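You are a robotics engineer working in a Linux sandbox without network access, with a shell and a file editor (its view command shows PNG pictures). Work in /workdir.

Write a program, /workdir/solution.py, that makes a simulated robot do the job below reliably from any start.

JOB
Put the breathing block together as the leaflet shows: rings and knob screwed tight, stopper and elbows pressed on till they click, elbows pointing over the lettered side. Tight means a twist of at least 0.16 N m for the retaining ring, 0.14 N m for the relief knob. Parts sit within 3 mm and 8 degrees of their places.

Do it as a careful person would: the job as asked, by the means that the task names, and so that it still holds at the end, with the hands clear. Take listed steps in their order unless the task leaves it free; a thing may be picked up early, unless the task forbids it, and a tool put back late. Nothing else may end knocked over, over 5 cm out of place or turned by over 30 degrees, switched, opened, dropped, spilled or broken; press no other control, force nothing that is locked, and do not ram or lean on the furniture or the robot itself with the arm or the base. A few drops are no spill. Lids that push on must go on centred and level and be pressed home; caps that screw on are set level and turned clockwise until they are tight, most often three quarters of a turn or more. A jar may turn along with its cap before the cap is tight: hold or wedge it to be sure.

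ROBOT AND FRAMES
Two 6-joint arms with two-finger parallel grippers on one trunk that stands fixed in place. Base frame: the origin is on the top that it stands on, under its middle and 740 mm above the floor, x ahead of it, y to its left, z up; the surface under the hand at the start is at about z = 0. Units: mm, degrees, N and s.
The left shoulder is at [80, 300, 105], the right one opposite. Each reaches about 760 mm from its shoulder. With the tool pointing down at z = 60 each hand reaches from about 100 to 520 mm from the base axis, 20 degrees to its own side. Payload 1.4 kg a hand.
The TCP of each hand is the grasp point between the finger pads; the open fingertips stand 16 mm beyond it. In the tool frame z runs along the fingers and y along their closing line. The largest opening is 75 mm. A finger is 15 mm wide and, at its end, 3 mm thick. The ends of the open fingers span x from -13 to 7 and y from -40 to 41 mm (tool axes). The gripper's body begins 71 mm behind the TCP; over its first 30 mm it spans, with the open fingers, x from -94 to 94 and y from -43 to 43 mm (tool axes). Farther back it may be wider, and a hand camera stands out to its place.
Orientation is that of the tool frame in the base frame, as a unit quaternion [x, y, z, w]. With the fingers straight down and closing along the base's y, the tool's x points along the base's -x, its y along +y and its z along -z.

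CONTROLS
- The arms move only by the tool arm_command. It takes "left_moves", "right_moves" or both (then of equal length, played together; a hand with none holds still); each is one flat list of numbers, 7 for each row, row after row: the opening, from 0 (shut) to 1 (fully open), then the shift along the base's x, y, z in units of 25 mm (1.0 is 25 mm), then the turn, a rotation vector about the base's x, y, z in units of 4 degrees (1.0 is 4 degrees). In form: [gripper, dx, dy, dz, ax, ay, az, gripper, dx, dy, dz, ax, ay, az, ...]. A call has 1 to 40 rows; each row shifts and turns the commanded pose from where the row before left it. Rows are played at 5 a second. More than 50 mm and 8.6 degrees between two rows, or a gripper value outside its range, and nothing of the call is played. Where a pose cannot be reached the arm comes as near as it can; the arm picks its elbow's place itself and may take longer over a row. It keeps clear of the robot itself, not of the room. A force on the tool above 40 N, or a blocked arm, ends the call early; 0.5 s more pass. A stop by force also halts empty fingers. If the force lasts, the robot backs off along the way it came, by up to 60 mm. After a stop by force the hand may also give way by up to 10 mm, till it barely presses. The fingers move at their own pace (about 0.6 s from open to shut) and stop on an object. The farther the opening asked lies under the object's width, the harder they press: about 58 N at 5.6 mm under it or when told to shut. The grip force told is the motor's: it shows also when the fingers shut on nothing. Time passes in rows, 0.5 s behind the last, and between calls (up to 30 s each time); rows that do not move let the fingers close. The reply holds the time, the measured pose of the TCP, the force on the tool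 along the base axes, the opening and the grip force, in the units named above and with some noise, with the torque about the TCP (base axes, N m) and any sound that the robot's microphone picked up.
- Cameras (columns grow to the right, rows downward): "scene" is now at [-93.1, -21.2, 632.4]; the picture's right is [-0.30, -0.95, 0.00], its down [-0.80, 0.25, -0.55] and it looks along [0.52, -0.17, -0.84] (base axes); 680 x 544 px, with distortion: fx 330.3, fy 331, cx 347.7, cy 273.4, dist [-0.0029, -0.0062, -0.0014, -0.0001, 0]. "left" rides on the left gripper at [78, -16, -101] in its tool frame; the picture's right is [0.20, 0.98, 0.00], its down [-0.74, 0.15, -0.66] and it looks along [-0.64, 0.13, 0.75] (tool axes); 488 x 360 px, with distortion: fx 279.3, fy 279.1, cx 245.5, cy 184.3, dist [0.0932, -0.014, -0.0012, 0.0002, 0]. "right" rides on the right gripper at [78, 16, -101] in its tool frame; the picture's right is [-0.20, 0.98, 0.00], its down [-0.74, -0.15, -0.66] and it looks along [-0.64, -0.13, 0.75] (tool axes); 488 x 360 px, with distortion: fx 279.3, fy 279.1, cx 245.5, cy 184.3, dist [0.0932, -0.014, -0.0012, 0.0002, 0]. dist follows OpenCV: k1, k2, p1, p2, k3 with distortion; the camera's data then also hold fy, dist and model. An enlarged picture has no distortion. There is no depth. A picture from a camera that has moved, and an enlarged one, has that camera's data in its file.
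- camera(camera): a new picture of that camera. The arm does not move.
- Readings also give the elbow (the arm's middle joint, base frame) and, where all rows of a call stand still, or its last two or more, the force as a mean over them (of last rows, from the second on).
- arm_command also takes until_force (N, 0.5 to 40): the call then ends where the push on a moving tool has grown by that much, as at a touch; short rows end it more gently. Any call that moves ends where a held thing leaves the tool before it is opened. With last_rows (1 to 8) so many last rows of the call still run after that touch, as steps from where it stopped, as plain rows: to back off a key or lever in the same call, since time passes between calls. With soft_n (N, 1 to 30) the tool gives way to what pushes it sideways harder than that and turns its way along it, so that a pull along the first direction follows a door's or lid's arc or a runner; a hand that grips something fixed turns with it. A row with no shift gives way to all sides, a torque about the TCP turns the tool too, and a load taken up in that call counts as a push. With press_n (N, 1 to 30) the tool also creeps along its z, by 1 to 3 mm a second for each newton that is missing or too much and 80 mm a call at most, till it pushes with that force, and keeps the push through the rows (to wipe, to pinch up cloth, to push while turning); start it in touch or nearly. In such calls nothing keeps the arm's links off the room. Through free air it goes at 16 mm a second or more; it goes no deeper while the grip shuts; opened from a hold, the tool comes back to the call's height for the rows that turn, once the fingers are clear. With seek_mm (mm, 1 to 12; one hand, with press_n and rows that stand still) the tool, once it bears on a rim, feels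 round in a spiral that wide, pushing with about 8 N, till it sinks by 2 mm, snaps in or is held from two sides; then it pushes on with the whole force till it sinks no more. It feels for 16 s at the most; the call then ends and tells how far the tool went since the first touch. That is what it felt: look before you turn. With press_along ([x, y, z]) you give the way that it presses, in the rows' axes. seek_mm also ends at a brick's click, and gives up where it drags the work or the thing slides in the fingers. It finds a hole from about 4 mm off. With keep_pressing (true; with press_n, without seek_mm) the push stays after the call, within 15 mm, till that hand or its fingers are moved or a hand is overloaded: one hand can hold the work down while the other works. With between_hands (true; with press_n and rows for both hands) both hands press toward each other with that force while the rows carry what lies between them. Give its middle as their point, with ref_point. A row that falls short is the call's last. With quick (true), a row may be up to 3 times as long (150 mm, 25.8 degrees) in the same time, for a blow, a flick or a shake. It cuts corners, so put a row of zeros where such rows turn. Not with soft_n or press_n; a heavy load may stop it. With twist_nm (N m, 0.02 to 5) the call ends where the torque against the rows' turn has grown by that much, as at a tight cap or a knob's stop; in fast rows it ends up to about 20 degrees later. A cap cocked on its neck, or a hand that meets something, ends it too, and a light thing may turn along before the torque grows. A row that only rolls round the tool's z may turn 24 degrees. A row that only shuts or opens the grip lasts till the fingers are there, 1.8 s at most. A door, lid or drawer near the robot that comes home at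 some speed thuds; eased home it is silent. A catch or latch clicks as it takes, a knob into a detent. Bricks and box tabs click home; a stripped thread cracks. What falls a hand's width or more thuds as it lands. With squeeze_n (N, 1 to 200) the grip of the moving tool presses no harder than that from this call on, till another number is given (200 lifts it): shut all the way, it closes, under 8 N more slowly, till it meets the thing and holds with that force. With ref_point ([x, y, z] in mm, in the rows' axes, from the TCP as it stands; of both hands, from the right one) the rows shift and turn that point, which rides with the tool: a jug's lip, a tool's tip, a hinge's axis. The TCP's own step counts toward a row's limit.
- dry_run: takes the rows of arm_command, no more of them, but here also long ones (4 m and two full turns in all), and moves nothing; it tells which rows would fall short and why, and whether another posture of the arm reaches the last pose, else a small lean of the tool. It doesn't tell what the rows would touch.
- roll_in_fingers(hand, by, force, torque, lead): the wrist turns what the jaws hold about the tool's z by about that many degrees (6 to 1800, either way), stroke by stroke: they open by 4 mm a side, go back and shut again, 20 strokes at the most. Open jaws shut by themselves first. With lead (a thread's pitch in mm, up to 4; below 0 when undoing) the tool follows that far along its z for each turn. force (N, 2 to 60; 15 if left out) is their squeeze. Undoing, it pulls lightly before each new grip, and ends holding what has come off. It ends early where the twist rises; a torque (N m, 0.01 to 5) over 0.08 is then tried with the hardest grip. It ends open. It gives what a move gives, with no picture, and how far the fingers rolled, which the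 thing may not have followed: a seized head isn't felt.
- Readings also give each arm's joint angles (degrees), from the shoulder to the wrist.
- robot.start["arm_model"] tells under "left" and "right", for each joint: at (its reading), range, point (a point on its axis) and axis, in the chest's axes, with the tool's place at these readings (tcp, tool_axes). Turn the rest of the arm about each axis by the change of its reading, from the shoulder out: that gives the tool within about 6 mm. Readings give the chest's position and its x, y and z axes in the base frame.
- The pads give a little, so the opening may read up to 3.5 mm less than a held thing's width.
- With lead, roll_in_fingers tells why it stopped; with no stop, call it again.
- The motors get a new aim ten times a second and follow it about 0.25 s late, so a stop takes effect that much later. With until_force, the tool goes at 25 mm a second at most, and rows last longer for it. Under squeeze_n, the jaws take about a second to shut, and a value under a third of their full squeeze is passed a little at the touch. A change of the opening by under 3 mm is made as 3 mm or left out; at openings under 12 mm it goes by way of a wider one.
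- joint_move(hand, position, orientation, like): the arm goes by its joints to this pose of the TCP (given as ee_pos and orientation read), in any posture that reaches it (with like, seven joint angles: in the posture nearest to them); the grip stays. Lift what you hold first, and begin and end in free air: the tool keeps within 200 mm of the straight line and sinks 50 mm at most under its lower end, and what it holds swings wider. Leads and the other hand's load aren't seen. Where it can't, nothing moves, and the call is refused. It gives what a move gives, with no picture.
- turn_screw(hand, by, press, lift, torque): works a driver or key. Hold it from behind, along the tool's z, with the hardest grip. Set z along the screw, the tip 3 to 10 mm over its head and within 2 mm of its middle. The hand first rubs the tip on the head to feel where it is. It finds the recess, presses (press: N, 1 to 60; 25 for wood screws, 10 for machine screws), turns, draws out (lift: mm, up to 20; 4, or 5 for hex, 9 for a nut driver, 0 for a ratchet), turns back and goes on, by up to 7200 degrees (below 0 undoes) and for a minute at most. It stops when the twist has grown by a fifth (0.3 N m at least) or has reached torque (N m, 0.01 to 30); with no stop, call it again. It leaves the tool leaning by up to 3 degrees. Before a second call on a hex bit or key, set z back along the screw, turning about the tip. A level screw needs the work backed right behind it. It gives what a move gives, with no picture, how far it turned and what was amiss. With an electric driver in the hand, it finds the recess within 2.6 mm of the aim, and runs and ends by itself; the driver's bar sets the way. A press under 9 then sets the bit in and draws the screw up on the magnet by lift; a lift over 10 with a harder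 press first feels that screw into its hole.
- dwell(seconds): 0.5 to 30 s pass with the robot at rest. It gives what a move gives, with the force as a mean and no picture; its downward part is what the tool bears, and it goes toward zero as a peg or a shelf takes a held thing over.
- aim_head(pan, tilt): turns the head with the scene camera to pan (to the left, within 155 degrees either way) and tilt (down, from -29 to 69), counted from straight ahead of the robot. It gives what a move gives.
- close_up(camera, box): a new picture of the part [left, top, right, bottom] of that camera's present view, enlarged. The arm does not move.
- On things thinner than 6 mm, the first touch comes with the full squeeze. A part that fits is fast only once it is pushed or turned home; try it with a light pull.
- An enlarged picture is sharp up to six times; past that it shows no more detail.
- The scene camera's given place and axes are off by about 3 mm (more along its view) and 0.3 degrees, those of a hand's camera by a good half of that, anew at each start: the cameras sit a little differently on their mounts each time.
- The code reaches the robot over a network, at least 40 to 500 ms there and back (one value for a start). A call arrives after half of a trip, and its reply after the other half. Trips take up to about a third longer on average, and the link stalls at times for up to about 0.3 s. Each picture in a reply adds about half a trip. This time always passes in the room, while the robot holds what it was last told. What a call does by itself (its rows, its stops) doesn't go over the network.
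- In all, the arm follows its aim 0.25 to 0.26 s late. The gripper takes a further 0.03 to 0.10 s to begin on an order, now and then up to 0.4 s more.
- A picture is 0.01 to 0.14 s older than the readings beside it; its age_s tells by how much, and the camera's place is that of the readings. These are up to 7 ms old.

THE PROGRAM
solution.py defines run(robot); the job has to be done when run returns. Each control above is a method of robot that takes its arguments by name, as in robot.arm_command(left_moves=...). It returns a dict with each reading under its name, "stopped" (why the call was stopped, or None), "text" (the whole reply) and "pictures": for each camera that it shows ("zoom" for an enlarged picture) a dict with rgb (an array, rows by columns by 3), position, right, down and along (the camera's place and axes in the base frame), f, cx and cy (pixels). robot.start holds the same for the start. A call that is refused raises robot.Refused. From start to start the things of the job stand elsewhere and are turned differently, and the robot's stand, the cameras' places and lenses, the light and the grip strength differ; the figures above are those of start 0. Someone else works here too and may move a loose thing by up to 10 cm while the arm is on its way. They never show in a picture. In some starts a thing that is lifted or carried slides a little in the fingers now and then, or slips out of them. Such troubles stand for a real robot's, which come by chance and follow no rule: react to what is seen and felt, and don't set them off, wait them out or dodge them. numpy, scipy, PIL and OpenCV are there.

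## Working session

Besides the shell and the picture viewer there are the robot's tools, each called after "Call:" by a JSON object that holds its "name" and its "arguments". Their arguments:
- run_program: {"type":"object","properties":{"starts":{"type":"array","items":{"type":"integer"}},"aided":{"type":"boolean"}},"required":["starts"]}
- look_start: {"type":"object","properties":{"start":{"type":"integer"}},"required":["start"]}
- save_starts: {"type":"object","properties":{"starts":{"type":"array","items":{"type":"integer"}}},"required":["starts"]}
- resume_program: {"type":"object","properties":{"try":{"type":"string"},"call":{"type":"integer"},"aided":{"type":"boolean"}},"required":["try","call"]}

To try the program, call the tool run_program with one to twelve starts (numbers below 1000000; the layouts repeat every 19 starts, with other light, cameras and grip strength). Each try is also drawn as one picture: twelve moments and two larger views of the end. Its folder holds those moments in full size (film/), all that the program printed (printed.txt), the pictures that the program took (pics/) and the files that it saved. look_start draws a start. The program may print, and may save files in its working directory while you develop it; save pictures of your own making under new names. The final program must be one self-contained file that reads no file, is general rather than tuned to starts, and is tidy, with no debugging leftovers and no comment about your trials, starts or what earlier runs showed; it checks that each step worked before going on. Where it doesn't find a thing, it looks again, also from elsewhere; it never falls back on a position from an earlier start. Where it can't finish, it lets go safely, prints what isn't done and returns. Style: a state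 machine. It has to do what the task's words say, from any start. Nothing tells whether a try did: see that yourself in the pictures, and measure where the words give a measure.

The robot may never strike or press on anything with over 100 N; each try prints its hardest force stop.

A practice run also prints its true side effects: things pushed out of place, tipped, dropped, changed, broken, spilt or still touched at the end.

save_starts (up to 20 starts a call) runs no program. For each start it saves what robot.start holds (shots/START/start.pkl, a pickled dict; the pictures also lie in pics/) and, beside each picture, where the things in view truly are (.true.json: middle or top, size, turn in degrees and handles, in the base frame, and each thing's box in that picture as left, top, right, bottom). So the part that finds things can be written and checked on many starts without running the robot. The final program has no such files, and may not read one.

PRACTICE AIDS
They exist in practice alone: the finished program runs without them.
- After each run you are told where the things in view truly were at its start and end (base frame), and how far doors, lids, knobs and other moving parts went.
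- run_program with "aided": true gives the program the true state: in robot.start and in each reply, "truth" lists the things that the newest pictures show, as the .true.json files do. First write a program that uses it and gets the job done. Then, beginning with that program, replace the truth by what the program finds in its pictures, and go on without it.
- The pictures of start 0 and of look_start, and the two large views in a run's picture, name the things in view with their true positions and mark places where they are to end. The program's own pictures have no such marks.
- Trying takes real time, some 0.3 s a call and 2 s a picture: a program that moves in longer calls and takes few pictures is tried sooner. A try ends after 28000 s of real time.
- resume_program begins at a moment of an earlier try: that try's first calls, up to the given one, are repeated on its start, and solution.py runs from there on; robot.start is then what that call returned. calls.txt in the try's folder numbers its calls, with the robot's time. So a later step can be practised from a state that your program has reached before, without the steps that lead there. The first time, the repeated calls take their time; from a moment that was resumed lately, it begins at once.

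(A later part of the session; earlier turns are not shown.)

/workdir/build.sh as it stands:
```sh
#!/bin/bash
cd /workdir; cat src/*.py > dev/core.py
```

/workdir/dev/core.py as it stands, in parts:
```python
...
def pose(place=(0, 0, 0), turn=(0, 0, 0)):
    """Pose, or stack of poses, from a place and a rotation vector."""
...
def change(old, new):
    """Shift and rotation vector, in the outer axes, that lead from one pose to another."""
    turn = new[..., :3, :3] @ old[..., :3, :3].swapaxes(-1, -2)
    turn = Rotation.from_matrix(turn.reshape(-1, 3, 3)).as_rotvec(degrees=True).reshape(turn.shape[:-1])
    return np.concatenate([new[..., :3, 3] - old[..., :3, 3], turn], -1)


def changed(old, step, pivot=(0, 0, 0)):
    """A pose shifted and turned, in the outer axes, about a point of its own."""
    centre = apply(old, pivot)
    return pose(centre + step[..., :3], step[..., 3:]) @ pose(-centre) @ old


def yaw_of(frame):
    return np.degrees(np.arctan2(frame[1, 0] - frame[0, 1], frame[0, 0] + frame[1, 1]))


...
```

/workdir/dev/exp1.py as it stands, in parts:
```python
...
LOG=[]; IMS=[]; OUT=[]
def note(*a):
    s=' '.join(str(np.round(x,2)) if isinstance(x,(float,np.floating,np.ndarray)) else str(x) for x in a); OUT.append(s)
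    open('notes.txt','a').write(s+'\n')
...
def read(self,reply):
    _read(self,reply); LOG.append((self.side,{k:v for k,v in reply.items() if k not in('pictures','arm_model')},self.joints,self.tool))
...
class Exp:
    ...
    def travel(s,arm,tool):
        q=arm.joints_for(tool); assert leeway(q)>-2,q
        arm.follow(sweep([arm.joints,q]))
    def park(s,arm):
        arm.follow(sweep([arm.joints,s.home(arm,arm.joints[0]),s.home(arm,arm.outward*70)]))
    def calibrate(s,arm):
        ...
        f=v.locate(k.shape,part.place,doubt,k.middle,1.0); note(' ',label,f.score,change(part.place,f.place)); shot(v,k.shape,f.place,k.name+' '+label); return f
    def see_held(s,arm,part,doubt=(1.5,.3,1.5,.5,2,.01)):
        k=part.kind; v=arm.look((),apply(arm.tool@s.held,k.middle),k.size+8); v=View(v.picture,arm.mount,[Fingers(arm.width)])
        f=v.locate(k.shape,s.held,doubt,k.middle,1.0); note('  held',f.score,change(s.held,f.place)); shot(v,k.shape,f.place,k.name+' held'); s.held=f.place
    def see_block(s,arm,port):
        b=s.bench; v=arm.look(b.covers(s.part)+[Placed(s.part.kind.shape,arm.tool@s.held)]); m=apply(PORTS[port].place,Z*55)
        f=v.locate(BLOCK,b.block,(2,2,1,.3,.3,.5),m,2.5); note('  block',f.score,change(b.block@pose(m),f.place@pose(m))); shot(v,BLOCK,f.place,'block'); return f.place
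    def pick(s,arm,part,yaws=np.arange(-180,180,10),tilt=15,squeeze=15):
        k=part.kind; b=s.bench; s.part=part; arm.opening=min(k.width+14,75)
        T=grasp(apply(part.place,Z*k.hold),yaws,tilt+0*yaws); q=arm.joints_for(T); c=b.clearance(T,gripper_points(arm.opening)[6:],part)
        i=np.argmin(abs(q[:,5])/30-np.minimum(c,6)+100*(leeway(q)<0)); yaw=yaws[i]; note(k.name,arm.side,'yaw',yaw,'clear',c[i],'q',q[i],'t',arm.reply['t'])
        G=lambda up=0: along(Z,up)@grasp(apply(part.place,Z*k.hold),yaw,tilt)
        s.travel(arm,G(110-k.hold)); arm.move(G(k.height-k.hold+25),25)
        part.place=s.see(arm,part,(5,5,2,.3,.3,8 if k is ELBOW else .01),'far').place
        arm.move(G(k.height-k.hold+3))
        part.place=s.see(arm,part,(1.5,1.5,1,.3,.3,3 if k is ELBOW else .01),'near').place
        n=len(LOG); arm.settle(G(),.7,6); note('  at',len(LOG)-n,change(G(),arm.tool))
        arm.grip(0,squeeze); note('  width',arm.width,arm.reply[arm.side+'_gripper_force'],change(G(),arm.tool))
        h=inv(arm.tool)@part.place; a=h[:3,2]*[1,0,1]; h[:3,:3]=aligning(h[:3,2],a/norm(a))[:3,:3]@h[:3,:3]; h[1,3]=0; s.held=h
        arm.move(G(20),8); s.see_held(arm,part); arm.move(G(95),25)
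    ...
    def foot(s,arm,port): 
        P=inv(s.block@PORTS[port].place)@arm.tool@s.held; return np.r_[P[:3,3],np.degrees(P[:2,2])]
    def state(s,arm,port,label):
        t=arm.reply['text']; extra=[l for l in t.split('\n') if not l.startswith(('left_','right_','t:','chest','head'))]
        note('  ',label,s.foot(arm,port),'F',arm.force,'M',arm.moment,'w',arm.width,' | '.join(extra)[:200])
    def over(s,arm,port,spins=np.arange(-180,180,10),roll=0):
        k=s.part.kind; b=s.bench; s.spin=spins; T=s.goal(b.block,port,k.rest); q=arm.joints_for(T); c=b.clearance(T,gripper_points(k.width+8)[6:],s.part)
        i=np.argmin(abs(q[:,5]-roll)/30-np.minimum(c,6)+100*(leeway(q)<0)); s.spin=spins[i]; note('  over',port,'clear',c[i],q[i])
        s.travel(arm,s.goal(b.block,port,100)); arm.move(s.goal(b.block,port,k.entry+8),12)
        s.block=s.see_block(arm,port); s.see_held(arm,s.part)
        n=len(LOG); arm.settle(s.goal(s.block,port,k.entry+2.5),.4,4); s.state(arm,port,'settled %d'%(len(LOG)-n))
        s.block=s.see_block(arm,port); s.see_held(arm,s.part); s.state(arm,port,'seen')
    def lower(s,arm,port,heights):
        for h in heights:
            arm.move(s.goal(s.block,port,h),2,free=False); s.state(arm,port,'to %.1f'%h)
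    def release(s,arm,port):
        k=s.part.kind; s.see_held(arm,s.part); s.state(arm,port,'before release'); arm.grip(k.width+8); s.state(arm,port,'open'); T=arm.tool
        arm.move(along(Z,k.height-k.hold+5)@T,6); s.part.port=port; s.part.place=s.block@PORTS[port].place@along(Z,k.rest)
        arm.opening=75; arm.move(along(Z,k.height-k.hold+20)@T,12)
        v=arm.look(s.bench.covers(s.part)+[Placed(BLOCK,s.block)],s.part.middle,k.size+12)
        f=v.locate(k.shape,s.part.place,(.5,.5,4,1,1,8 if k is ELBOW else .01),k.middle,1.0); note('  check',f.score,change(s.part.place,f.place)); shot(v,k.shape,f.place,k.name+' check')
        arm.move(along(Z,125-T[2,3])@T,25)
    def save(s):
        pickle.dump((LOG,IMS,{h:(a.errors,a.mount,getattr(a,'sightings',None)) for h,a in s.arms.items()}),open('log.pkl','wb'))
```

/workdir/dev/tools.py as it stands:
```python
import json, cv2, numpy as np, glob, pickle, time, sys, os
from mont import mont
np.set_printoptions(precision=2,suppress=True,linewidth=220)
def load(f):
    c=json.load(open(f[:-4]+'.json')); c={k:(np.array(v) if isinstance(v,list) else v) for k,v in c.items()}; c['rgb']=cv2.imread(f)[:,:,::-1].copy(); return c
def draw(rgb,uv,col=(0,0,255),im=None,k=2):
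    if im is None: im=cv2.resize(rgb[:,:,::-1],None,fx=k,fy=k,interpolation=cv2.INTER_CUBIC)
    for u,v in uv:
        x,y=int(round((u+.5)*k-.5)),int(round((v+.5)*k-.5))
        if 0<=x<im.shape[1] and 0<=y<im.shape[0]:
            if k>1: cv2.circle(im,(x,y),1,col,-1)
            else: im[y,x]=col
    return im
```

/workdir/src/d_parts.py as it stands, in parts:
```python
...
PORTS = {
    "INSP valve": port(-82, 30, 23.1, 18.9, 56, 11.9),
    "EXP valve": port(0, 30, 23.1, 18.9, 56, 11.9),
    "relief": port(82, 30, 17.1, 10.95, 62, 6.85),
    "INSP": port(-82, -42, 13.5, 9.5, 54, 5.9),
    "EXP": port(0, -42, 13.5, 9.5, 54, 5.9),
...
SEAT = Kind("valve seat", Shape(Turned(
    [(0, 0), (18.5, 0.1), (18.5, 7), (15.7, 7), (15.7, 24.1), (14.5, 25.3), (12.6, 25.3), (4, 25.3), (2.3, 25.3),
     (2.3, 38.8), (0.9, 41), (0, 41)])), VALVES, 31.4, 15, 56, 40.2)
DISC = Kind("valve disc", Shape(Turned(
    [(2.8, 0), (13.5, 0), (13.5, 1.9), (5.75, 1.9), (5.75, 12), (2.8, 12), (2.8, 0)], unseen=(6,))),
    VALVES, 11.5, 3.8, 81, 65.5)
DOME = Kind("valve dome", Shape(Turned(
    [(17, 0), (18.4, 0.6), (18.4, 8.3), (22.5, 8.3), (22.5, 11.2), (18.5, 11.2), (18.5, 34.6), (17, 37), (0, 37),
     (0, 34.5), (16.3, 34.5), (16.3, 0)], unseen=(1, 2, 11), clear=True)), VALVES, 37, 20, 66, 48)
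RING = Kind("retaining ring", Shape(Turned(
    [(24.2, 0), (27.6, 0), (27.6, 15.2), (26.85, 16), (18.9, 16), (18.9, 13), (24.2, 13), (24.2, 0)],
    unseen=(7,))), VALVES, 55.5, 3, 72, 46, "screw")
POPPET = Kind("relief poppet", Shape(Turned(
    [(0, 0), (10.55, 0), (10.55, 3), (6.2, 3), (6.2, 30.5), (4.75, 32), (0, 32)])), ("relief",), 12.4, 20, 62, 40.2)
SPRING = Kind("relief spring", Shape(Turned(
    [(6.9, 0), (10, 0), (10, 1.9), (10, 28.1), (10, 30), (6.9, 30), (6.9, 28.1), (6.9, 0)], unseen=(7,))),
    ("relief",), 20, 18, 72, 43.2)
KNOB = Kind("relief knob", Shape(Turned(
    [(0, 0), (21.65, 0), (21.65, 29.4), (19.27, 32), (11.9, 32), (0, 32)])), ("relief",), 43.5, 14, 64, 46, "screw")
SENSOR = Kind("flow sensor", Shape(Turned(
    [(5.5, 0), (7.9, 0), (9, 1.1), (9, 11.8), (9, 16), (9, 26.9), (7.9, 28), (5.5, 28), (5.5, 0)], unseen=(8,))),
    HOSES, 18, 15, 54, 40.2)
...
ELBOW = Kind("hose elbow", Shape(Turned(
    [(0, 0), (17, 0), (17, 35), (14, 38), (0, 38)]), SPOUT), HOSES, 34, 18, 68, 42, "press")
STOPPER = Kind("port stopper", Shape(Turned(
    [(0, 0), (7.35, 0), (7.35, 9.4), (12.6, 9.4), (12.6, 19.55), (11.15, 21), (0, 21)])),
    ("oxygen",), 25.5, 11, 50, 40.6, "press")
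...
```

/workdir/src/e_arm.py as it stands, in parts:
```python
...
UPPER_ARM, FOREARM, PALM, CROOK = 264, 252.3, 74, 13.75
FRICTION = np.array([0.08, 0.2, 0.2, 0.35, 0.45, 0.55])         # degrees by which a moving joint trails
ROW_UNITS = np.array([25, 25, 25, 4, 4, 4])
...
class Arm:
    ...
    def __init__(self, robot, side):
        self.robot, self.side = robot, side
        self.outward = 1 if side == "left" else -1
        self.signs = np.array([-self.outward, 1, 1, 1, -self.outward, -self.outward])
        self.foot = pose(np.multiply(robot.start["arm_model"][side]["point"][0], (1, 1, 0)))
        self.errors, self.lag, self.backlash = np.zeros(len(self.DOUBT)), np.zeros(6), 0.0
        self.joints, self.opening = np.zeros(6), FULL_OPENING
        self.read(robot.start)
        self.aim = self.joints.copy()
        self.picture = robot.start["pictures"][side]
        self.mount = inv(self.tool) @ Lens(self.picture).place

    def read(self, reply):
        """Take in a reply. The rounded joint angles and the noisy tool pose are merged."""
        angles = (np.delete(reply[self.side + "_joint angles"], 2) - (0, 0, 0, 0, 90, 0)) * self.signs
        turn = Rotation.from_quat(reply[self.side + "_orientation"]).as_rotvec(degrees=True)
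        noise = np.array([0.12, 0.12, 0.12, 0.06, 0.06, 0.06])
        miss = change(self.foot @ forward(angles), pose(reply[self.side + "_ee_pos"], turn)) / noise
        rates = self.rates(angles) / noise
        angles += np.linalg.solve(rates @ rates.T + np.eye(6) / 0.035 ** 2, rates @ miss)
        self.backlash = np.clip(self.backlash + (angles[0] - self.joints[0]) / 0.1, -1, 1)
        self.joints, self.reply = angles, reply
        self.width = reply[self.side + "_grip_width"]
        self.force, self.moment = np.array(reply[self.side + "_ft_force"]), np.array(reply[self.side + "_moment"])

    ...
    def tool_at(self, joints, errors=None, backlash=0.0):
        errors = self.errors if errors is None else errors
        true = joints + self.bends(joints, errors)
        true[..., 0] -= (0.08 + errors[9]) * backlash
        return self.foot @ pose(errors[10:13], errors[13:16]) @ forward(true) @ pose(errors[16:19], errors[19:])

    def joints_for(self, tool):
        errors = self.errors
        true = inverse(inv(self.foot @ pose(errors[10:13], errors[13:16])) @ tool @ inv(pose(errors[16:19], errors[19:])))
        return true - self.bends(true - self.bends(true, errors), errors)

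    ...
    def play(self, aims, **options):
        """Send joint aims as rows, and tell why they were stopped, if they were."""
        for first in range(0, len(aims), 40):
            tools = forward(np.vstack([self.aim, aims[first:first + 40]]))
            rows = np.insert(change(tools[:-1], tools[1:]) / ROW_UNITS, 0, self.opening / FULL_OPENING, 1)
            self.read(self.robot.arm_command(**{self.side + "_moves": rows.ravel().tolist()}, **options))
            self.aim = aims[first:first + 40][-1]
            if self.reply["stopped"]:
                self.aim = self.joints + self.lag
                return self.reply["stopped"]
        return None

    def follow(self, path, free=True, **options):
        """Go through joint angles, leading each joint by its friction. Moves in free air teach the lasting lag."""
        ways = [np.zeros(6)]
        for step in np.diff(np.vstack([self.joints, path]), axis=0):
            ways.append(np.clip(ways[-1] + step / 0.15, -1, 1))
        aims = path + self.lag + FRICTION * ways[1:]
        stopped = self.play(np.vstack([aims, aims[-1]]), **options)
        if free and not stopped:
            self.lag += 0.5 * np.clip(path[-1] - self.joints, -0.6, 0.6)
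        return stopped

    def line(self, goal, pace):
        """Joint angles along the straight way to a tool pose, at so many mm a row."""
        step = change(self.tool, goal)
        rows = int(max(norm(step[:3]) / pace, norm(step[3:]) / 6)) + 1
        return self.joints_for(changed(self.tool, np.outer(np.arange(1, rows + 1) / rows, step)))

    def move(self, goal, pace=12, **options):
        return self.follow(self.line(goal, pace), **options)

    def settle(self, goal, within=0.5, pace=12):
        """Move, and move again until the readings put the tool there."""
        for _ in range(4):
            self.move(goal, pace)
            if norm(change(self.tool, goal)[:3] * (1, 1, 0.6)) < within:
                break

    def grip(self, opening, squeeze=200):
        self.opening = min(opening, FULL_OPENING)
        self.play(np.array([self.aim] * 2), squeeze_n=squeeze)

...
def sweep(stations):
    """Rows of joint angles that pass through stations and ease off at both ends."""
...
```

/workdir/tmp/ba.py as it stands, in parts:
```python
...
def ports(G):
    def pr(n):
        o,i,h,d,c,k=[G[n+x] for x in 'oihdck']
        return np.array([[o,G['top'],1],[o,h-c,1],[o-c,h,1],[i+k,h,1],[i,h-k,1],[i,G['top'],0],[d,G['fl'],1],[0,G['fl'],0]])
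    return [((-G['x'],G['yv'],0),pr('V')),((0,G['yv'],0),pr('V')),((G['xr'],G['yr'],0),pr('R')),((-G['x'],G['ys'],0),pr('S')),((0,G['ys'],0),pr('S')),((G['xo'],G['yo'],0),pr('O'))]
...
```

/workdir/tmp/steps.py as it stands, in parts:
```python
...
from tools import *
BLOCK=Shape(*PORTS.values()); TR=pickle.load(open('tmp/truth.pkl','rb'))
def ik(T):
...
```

View /workdir/tmp/m.png

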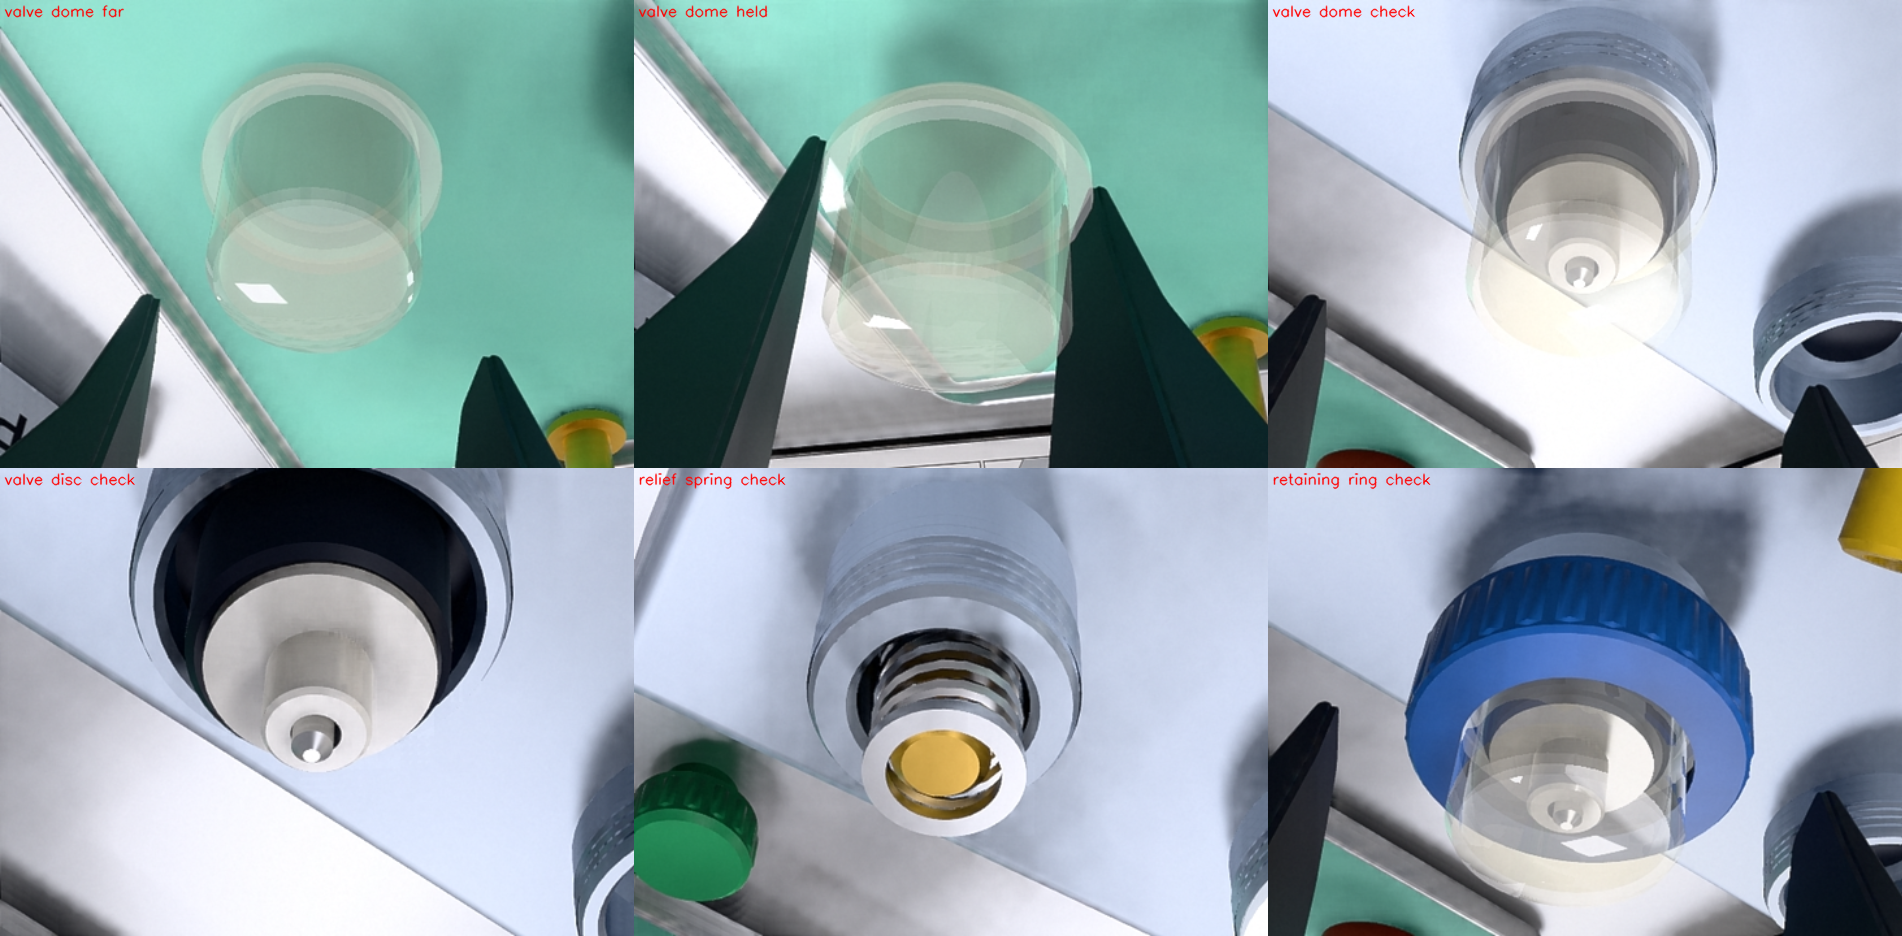

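```bash
cd /workdir && python - <<'E'
s=open('src/e_arm.py').read()
i=s.index("    def follow("); j=s.index("    def grip(")
s=s[:i]+'''    def follow(self, path, free=True, **options):
        """Go through joint angles, leading each joint by its friction. Moves in free air teach the lasting lag."""
        aims, start = [], self.wanted
        for joints in path:
            self.ways = np.clip(self.ways + (joints - self.wanted) / FRICTION, -1, 1)
            self.wanted = joints
            aims.append(joints + self.lag + FRICTION * self.ways)
        stopped = self.play(np.array(aims + aims[-1:]), **options)
        if free and not stopped:
            miss, rates = self.wanted - self.joints_for(self.tool), self.rates(self.joints)[:, :3]
            wrist = 0.3 * miss[3:] * (abs(self.wanted - start)[3:] > 3)
            rest = np.linalg.solve(rates[:3].T, np.clip(0.6 * miss @ rates, -3, 3) - wrist @ rates[3:])
            self.lag += np.r_[rest, wrist]
        return stopped

    @property
    def goal(self):
        return self.tool_at(self.wanted)

    def move(self, goal, pace=12, **options):
        """Go straight to a tool pose, at so many mm a row."""
        step = change(self.goal, goal)
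        rows = int(max(norm(step[:3]) / pace, norm(step[3:]) / 6)) + 1
        way = changed(self.goal, np.outer(np.arange(1, rows + 1) / rows, step))
        return self.follow(self.joints_for(way), **options)

'''+s[j:]
s=s.replace("FRICTION = np.array([0.08, 0.2, 0.2, 0.35, 0.45, 0.55])","FRICTION = np.array([0.15, 0.15, 0.15, 0.45, 0.5, 0.55])")
s=s.replace("self.aim = self.joints.copy()","self.aim, self.wanted, self.ways = self.joints, self.joints, np.zeros(6)")
s=s.replace("self.aim = self.joints + self.lag","self.aim, self.wanted, self.ways = self.joints + self.lag, self.joints, np.zeros(6)")
s=s.replace("(angles[0] - self.joints[0]) / 0.1,","(angles[0] - self.joints[0]) / 0.15,").replace("(0.08 + errors[9])","(0.1 + errors[9])")
open('src/e_arm.py','w').write(s)
s=open('src/d_parts.py').read()
s=s.replace("(18.4, 8.3), (22.5, 8.3), (22.5, 11.2), (18.5, 11.2)","(18.4, 6), (22.5, 6), (22.5, 9), (18.5, 9)").replace("VALVES, 37, 20, 66, 48)","VALVES, 37, 20, 66, 50)").replace("31.4, 15, 56","31.4, 16, 56")
open('src/d_parts.py','w').write(s)
s=open('dev/exp1.py').read()
s=s.replace("sweep([arm.joints,","sweep([arm.wanted,")
s=s.replace("n=len(LOG); arm.settle(G(),.7,6); note('  at',len(LOG)-n,change(G(),arm.tool))","arm.move(G(4),6); arm.move(G(),4)")
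s=s.replace("""arm.move(s.goal(b.block,port,k.entry+8),12)
        s.block=s.see_block(arm,port); s.see_held(arm,s.part)
        n=len(LOG); arm.settle(s.goal(s.block,port,k.entry+2.5),.4,4); s.state(arm,port,'settled %d'%(len(LOG)-n))
        s.block=s.see_block(arm,port); s.see_held(arm,s.part); s.state(arm,port,'seen')""","""s.block=b.block
        for up in (12,7,3):
            arm.move(s.goal(s.block,port,k.entry+up),6); s.block=s.see_block(arm,port)
            if up==12: s.see_held(arm,s.part)
            s.state(arm,port,'seen')""").replace("s.goal(b.block,port,100)","s.goal(b.block,port,110)")
s=s.replace("note('  block',f.score,change(b.block@pose(m),f.place@pose(m))); ","")
s=s.replace("('left_','right_','t:'","('left','right','t:'").replace("s.see_held(arm,s.part); s.state(arm,port,'before release'); arm.grip(k.width+8); s.state(arm,port,'open'); T=arm.tool","arm.grip(k.width+8); T=arm.goal")
s=s.replace("s.foot(arm,port),'F',arm.force,'M',arm.moment,'w',arm.width","s.foot(arm,port).round(1),'F',arm.force,'M',arm.moment[2]")
s=s.replace("    def save(s):",'''    def touch(s,arm,port,h,force,step=1.5):
        while h>s.part.kind.rest-14:
            h-=step; s.lower(arm,port,[h])
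            if arm.force[2]>force or 'click' in arm.reply['text']: break
        return h
    def screw(s,arm,port,h,limit):
        k=s.part.kind; first=s.spin; arm.grip(0,30); total=0
        for stroke in range(8):
            for i in range(8):
                s.spin-=20; total+=20; h+=np.clip((arm.force[2]-7)*.2,-1,1); arm.move(s.goal(s.block,port,h),free=False)
                if i%2 or abs(arm.moment[2])>.1: s.state(arm,port,'turn %d'%total)
                if abs(arm.moment[2])>limit: s.spin+=3; arm.move(s.goal(s.block,port,h+2),free=False); return
            arm.move(s.goal(s.block,port,h+2),free=False); arm.grip(k.width+12); spins=np.linspace(s.spin,first,26)[1:]; s.spin=spins; arm.follow(arm.joints_for(s.goal(s.block,port,h+2))); s.spin=first
            arm.grip(0,30); s.state(arm,port,'regrip')
    def save(s):''')
open('dev/exp1.py','w').write(s)
E
sed -i 's/VALVES, 55.5, 3, 72, 46/VALVES, 55.5, 5, 74, 46/' src/d_parts.py; ./build.sh
cat > solution.py <<'E'
import sys; sys.path.insert(0,'/workdir/dev')
from exp1 import *
def run(robot):
    e=Exp(robot,robot.start['truth'])
    try:
      for side,kinds in (('left',(SEAT,DISC,DOME,RING,POPPET,SPRING,SENSOR,ELBOW)),('right',(KNOB,STOPPER))):
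        A=e.arms[side]; e.calibrate(A)
        for kind in kinds:
            part=max((p for p in e.bench.parts if p.kind is kind),key=lambda p:p.place[1,3]); port=kind.ports[-1]
            if kind is ELBOW: e.pick(A,part,yaw_of(part.place)+np.array([90.])); e.over(A,port,np.array([0.,180]))
            else: e.pick(A,part); e.over(A,port,roll=-80*(kind.joint=='screw'))
            if kind.joint=='loose': e.lower(A,port,[kind.entry-4,max(kind.rest+1,PORTS[port].top+2-kind.hold)])
            if kind.joint=='screw': e.screw(A,port,e.touch(A,port,kind.entry,5,2.5),.28)
            if kind.joint=='press': h=e.touch(A,port,kind.entry,30,2); e.lower(A,port,[e.foot(A,port)[2]+1])
            e.release(A,port)
        e.park(A)
    finally:
        e.save()
E
```

```text
(no output)
```

Call:
{"name": "run_program", "arguments": {"starts": [9], "aided": true}}

```text
start 9: the program crashed; ended at 123 s after 76 calls; force stops 0; side effects: block dome left is still touched; picture: runs/013_start9/film.png
truly, at the start (base frame, mm): breathing block middle [306.0, -48.0, 31.0], turned -168.0 degrees; valve seat middle [234.0, 135.0, 29.0], turned -88.0 degrees; valve disc middle [231.0, 215.0, 14.0], turned -88.0 degrees; valve dome middle [310.0, 137.0, 27.0], turned -88.0 degrees; flow sensor middle [228.0, 297.0, 22.0], turned -88.0 degrees; valve seat middle [248.0, -261.0, 29.0], turned -86.0 degrees; valve disc middle [270.0, -365.0, 14.0], turned 164.0 degrees; flow sensor middle [430.0, -400.0, 22.0], turned 42.0 degrees; relief poppet middle [413.0, 178.0, 24.0], turned 108.0 degrees; relief spring middle [402.0, 235.0, 23.0], turned -99.0 degrees; retaining ring middle [309.0, 222.0, 16.0], turned -88.0 degrees; hose elbow middle [386.0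, 300.0, 27.0], turned -35.0 degrees; retaining ring middle [332.0, -340.0, 16.0], turned -86.0 degrees; hose elbow middle [370.0, -439.0, 27.0], turned -29.0 degrees; relief knob middle [402.0, -258.0, 24.0], turned -86.0 degrees; port stopper middle [242.0, -183.0, 11.0], turned 74.0 degrees
truly, at the end (base frame, mm): breathing block middle [306.0, -48.0, 31.0], turned -168.0 degrees; valve seat middle [312.0, -77.0, 61.0], turned -98.0 degrees; valve disc middle [312.0, -77.0, 72.0], turned -148.0 degrees; valve dome middle [309.0, 139.0, 123.0], turned -88.0 degrees; flow sensor middle [228.0, 297.0, 22.0], turned -88.0 degrees; valve seat middle [248.0, -261.0, 29.0], turned -86.0 degrees; valve disc middle [270.0, -365.0, 14.0], turned 164.0 degrees; valve dome middle [266.0, -426.0, 27.0], turned 136.0 degrees; flow sensor middle [430.0, -400.0, 22.0], turned 42.0 degrees; relief poppet middle [413.0, 178.0, 24.0], turned 108.0 degrees; relief spring middle [402.0, 235.0, 23.0], turned -99.0 degrees; retaining ring middle [309.0, 222.0, 16.0], turned -88.0 degrees; hose elbow middle [386.0, 300.0, 27.0], turned -35.0 degrees; retaining ring middle [332.0, -340.0, 16.0], turned -86.0 degrees; hose elbow middle [370.0, -439.0, 27.0], turned -29.0 degrees; relief knob middle [402.0, -258.0, 24.0], turned -86.0 degrees
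Traceback (most recent call last):
  File "solution.py", line 11, in run
    else: e.pick(A,part); e.over(A,port,roll=-80*(kind.joint=='screw'))
                          ~~~~~~^^^^^^^^^^^^^^^^^^^^^^^^^^^^^^^^^^^^^^^
  File "/workdir/dev/exp1.py", line 91, in over
    s.travel(arm,s.goal(b.block,port,110)); s.block=b.block
    ~~~~~~~~^^^^^^^^^^^^^^^^^^^^^^^^^^^^^^
  File "/workdir/dev/exp1.py", line 33, in travel
    q=arm.joints_for(tool); assert leeway(q)>-2,q
                                   ^^^^^^^^^^^^
AssertionError: [-55.93  45.95  34.13  86.41   0.25  -2.35]
```

```bash
cd /workdir; cat runs/013_start9/notes.txt | grep -v "^ cal" | tr -s ' ' | cut -c1-150
```

```text
left mount 0.96 [ 2.98 -2.35 -3.5 -0.01 -0.06 0.07]
 err [ 0.18 0.16 -0.25 0.7 -0.67 -3.33 0.2 -0.17 0.03 -0. -1.72 0.57 -4.85 -0.02 -0.58 0. -0.18 0.5 -1.92 0.04 0.05 -0.08]
valve seat left yaw -40 clear 16.82 q [-43.36 -8.53 131.73 41.6 0.17 0.25] t 23.7
 far 0.77 [-1.16 0.74 -0.49 0.12 -0.02 -0. ]
 near 0.74 [ 0.64 -0.46 0.02 -0.01 -0.12 -0. ]
 width 30.2 13.2 [-0.82 -0.41 -0.94 0.07 0.11 0.12]
 held 0.74 [-0.82 0.72 0.02 -0.17 -0.23 0. ]
 over EXP valve clear 3.62 [-56.19 37.42 66.24 61.27 -0.29 -2.63]
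 held 0.67 [ 0.05 -0. 0.02 0.01 0.1 -0. ]
 seen [ 3.3 -2. 66. -0.3 0.8] F [ 2.7 -4.8 0.8] M -0.03 
 seen [ 1.6 -0.5 63.1 -0.1 0.2] F [ 3.7 -3.5 1. ] M -0.02 
 seen [ 0.3 0.3 58.5 0.1 -0.1] F [ 2.6 -4.6 1.7] M -0.03 
 to 52.0 [ 0.1 0.7 52.2 0.1 -0.3] F [ 2.2 -3.2 0.5] M -0.02 
 to 42.0 [-0.2 1. 42.9 0.2 -0.3] F [ 2.1 -3.5 2.9] M 0.0 
 check 0.7 [ 0.32 -0.59 -1.04 0.09 0.07 0. ]
valve disc left yaw 10 clear 16.71 q [-27.18 -18.07 141.63 44.31 -8.12 -32.69] t 65.7
 far 0.68 [-3.8 0.9 -0.03 0.33 -0. 0. ]
 near 0.6 [ 0.33 -0.72 0.02 -0.04 -0.03 0. ]
 width 11.3 18.9 [-0.17 -0.19 0.45 0.09 -0.12 0.22]
 held 0.73 [-0.37 0.54 0.54 -0.01 0.39 -0. ]
 over EXP valve clear -6.49 [-56.25 36.66 64.13 63.34 -0.59 -2.77]
 held 0.7 [ 0.19 0.03 0.06 0.05 -0.17 0. ]
 seen [ 2.6 0.3 91.7 -0.1 0.1] F [ 2. -4.6 1.4] M 0.01 
 seen [ 1.1 0.6 89.6 -0.1 0.1] F [ 2.5 -4. 0.4] M 0.03 
 seen [ 0.8 1. 83.3 -0.1 0.2] F [ 1.9 -4.3 0.5] M 0.02 
 to 77.0 [ 0.7 0.1 75.8 -0.1 0.1] F [ 3.4 -4.5 0.2] M 0.01 
 to 66.5 [ 0.8 -0.3 66.2 -0.1 0.1] F [ 3.3 -3.2 4. ] M 0.04 
 check 0.62 [-0.37 0.7 0.66 0.1 0.12 -0. ]
valve dome left yaw -30 clear 21.29 q [-33.16 4.16 118.64 41.99 0.14 0.46] t 105.8
 far 0.38 [-0.69 1.27 -1.86 -0.38 -1.18 -0. ]
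 near 0.37 [ 0.31 0.03 -0.7 0.19 -0.38 0. ]
 width 36.5 14.2 [ 0.31 0.44 -0.48 -0.14 0.15 0.04]
 held 0.31 [-0.83 0.95 -0.28 -0.48 -0.52 -0. ]
 over EXP valve clear 0.27 [-55.99 39.85 58.92 67.75 0.24 -2.41]
```

```bash
cd /workdir && sed -i 's/s.goal(b.block,port,110)/s.goal(b.block,port,max(k.entry+20,92))/; s/doubt=(1.5,.3,1.5,.5,2,.01)/doubt=(1.5,.8,1.5,.5,2,.01)/; s/            s.state(arm,port,.seen.)/        s.state(arm,port,"seen")/' dev/exp1.py
```

```text
(no output)
```

Call:
{"name": "run_program", "arguments": {"starts": [9], "aided": true}}

```text
start 9: the program crashed; ended at 164 s after 102 calls; force stops 0; side effects: block ring left is still touched; picture: runs/014_start9/film.png
truly, at the start (base frame, mm): breathing block middle [306.0, -48.0, 31.0], turned -168.0 degrees; valve seat middle [234.0, 135.0, 29.0], turned -88.0 degrees; valve disc middle [231.0, 215.0, 14.0], turned -88.0 degrees; valve dome middle [310.0, 137.0, 27.0], turned -88.0 degrees; flow sensor middle [228.0, 297.0, 22.0], turned -88.0 degrees; valve seat middle [248.0, -261.0, 29.0], turned -86.0 degrees; valve disc middle [270.0, -365.0, 14.0], turned 164.0 degrees; flow sensor middle [430.0, -400.0, 22.0], turned 42.0 degrees; relief poppet middle [413.0, 178.0, 24.0], turned 108.0 degrees; relief spring middle [402.0, 235.0, 23.0], turned -99.0 degrees; retaining ring middle [309.0, 222.0, 16.0], turned -88.0 degrees; hose elbow middle [386.0, 300.0, 27.0], turned -35.0 degrees; retaining ring middle [332.0, -340.0, 16.0], turned -86.0 degrees; hose elbow middle [370.0, -439.0, 27.0], turned -29.0 degrees; relief knob middle [402.0, -258.0, 24.0], turned -86.0 degrees; port stopper middle [242.0, -183.0, 11.0], turned 74.0 degrees
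truly, at the end (base frame, mm): breathing block middle [306.0, -48.0, 31.0], turned -168.0 degrees; valve seat middle [271.0, 172.0, 29.0], turned -92.0 degrees; valve disc middle [312.0, -77.0, 46.0], turned -154.0 degrees; valve dome middle [312.0, -77.0, 69.0], turned -108.0 degrees; flow sensor middle [228.0, 297.0, 22.0], turned -88.0 degrees; valve seat middle [248.0, -261.0, 29.0], turned -86.0 degrees; valve disc middle [270.0, -365.0, 14.0], turned 164.0 degrees; valve dome middle [266.0, -426.0, 27.0], turned 136.0 degrees; flow sensor middle [430.0, -400.0, 22.0], turned 42.0 degrees; relief poppet middle [413.0, 178.0, 24.0], turned 108.0 degrees; relief spring middle [402.0, 235.0, 23.0], turned -99.0 degrees; retaining ring middle [310.0, 224.0, 112.0], turned -87.0 degrees; hose elbow middle [386.0, 300.0, 27.0], turned -35.0 degrees; retaining ring middle [332.0, -340.0, 16.0], turned -86.0 degrees; hose elbow middle [370.0, -439.0, 27.0], turned -29.0 degrees; relief knob middle [402.0, -258.0, 24.0], turned -86.0 degrees
Traceback (most recent call last):
  File "solution.py", line 11, in run
    else: e.pick(A,part); e.over(A,port,roll=-80*(kind.joint=='screw'))
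                          ~~~~~~^^^^^^^^^^^^^^^^^^^^^^^^^^^^^^^^^^^^^^^
  File "/workdir/dev/exp1.py", line 91, in over
    s.travel(arm,s.goal(b.block,port,max(k.entry+20,92))); s.block=b.block
    ~~~~~~~~^^^^^^^^^^^^^^^^^^^^^^^^^^^^^^^^^^^^^^^^^^^^^
  File "/workdir/dev/exp1.py", line 33, in travel
    q=arm.joints_for(tool); assert leeway(q)>-2,q
                                   ^^^^^^^^^^^^
AssertionError: [-56.27  47.42  38.12  92.93 -13.46 -82.96]
```

```bash
cd /workdir; sed -n '/^valve dome/,$p' runs/014_start9/notes.txt | grep -v "^ cal" | tr -s ' ' | cut -c1-150
```

```text
valve dome left yaw -30 clear 21.29 q [-33.09 4.01 118.84 41.93 0.23 0.52] t 106.7
 far 0.36 [-0.35 0.39 -1.27 -0.39 -1.22 -0. ]
 near 0.36 [ 0.46 0.6 -1.28 0.33 -0.39 0. ]
 width 36.5 14.6 [ 0.96 -0.78 -1.28 -0.19 0.19 -0.13]
 held 0.31 [-2.25 1.28 0.51 -0.87 -0.18 0. ]
 over EXP valve clear 1.17 [-55.74 39.23 60.04 66.87 0.71 -1.99]
 held 0.29 [-0.01 0.07 -0.01 -0.37 0.09 0. ]
 seen [-0.9 -0.6 69.4 -0.1 -0.1] F [ 2.8 -4.8 2.4] M -0.04 
 to 62.0 [-0.7 0. 62.7 -0.3 -0.1] F [ 3.2 -5.5 0.5] M 0.03 
 to 51.0 [-0.9 0.3 52. -0.3 -0.2] F [ 2.7 -5.5 1.4] M 0.0 
 check 0.4 [ 0.64 -0.99 -3.04 -0.71 -1.1 0. ]
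retaining ring left yaw -10 clear 12.67 q [-17.65 -2.81 129.5 38.32 -1.04 -3.85] t 145.9
 far 0.72 [-3.71 1.34 1.07 0.28 -0.07 -0. ]
 near 0.7 [ 1.21 -0.51 0.47 -0. -0.25 0. ]
 width 54.3 12.3 [ 0.18 1.02 -0.02 0.14 -0.11 0.43]
 held 0.63 [ 0.05 0.43 0.74 -0.15 -0.12 0. ]
 over EXP valve clear 6.06 [-56.33 43.66 55.92 78.91 -13.46 -83.01]
```

```bash
cd /workdir && python - <<'E'
import pickle
TR=pickle.load(open('tmp/truth.pkl','rb'))
for s in (12,13,5): print(s,[(t['name'][-6:],t['centre'][:2]) for t in TR[s]])
s=open('solution.py').read()
s=s.replace("            part=max(","            if not any(p.kind is kind for p in e.bench.parts): continue\n            part=max(")
s=s.replace("e.pick(A,part,yaw_of(part.place)+np.array([90.]))","e.pick(A,part,yaw_of(part.place)+np.array([90.,-90]))")
open('solution.py','w').write(s)
E
sed -i 's/assert leeway(q)>-2,q/assert leeway(q)>-6,q/' dev/exp1.py
```

```text
12 [(' block', [284.0, -42.0]), ('e seat', [306.0, 154.0]), ('e disc', [390.0, 110.0]), ('e dome', [506.0, 296.0]), ('sensor', [465.0, 205.0]), ('e seat', [329.0, -402.0]), ('e disc', [198.0, -339.0]), ('e dome', [229.0, -267.0]), ('sensor', [305.0, -227.0]), ('poppet', [468.0, 87.0]), ('spring', [508.0, 229.0]), ('g ring', [401.0, 220.0]), (' elbow', [401.0, 302.0]), ('g ring', [267.0, -338.0]), ('f knob', [348.0, -267.0]), ('topper', [344.0, -349.0])]
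13 [(' block', [302.0, 4.0]), ('e seat', [325.0, 194.0]), ('e disc', [524.0, 344.0]), ('e dome', [406.0, 165.0]), ('sensor', [368.0, 373.0]), ('e seat', [212.0, -314.0]), ('e disc', [251.0, -200.0]), ('e dome', [308.0, -206.0]), ('sensor', [433.0, -325.0]), ('poppet', [579.0, 250.0]), ('spring', [474.0, 288.0]), ('g ring', [430.0, 355.0]), (' elbow', [346.0, 284.0]), ('g ring', [291.0, -300.0]), (' elbow', [319.0, -389.0]), ('f knob', [395.0, -217.0])]
5 [(' block', [305.0, 20.0]), ('e seat', [354.0, 193.0]), ('e disc', [325.0, 346.0]), ('e dome', [462.0, 198.0]), ('sensor', [344.0, 467.0]), ('e seat', [253.0, -287.0]), ('e disc', [298.0, -354.0]), ('e dome', [349.0, -214.0]), ('sensor', [256.0, -243.0]), ('poppet', [497.0, 374.0]), ('spring', [487.0, 334.0]), ('g ring', [387.0, 303.0]), (' elbow', [397.0, 380.0]), ('g ring', [322.0, -294.0]), (' elbow', [412.0, -398.0]), ('f knob', [410.0, -232.0])]
```

Call:
{"name": "run_program", "arguments": {"starts": [12], "aided": true}}

```text
start 12: the program ran to its end; ended at 752 s after 496 calls; force stops 0; side effects: none; picture: runs/015_start12/film.png
truly, at the start (base frame, mm): breathing block middle [284.0, -42.0, 31.0], turned 131.0 degrees; valve seat middle [306.0, 154.0, 29.0], turned -103.0 degrees; valve disc middle [390.0, 110.0, 14.0], turned -26.0 degrees; valve dome middle [506.0, 296.0, 27.0], turned 123.0 degrees; flow sensor middle [465.0, 205.0, 22.0], turned 63.0 degrees; valve seat middle [329.0, -402.0, 29.0], turned -121.0 degrees; valve disc middle [198.0, -339.0, 14.0], turned -71.0 degrees; valve dome middle [229.0, -267.0, 27.0], turned 180.0 degrees; flow sensor middle [305.0, -227.0, 22.0], turned -9.0 degrees; relief poppet middle [468.0, 87.0, 24.0], turned 16.0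 degrees; relief spring middle [508.0, 229.0, 23.0], turned -158.0 degrees; retaining ring middle [401.0, 220.0, 16.0], turned -103.0 degrees; hose elbow middle [401.0, 302.0, 27.0], turned -25.0 degrees; retaining ring middle [267.0, -338.0, 16.0], turned -94.0 degrees; relief knob middle [348.0, -267.0, 24.0], turned -94.0 degrees; port stopper middle [344.0, -349.0, 19.0], turned -94.0 degrees
truly, at the end (base frame, mm): breathing block middle [284.0, -41.0, 31.0], turned 131.0 degrees; valve seat middle [266.0, -69.0, 67.0], turned -141.0 degrees; valve disc middle [271.0, -76.0, 74.0], turned -23.0 degrees; valve dome middle [307.0, -71.0, 63.0], turned 96.0 degrees; valve seat middle [329.0, -402.0, 29.0], turned -121.0 degrees; valve disc middle [198.0, -339.0, 14.0], turned -71.0 degrees; valve dome middle [229.0, -267.0, 27.0], turned 180.0 degrees; flow sensor middle [305.0, -227.0, 22.0], turned -9.0 degrees; relief poppet middle [207.0, 0.0, 56.0], turned -17.0 degrees; relief spring middle [449.0, 272.0, 23.0], turned -158.0 degrees; retaining ring middle [406.0, 217.0, 16.0], turned -103.0 degrees; hose elbow middle [323.0, -6.0, 59.0], turned 133.0 degrees; retaining ring middle [267.0, -338.0, 16.0], turned -94.0 degrees; hose elbow middle [243.0, -436.0, 27.0], turned -37.0 degrees; relief knob middle [207.0, 0.0, 66.0], turned 41.0 degrees; port stopper middle [261.0, 48.0, 52.0], turned -23.0 degrees
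```

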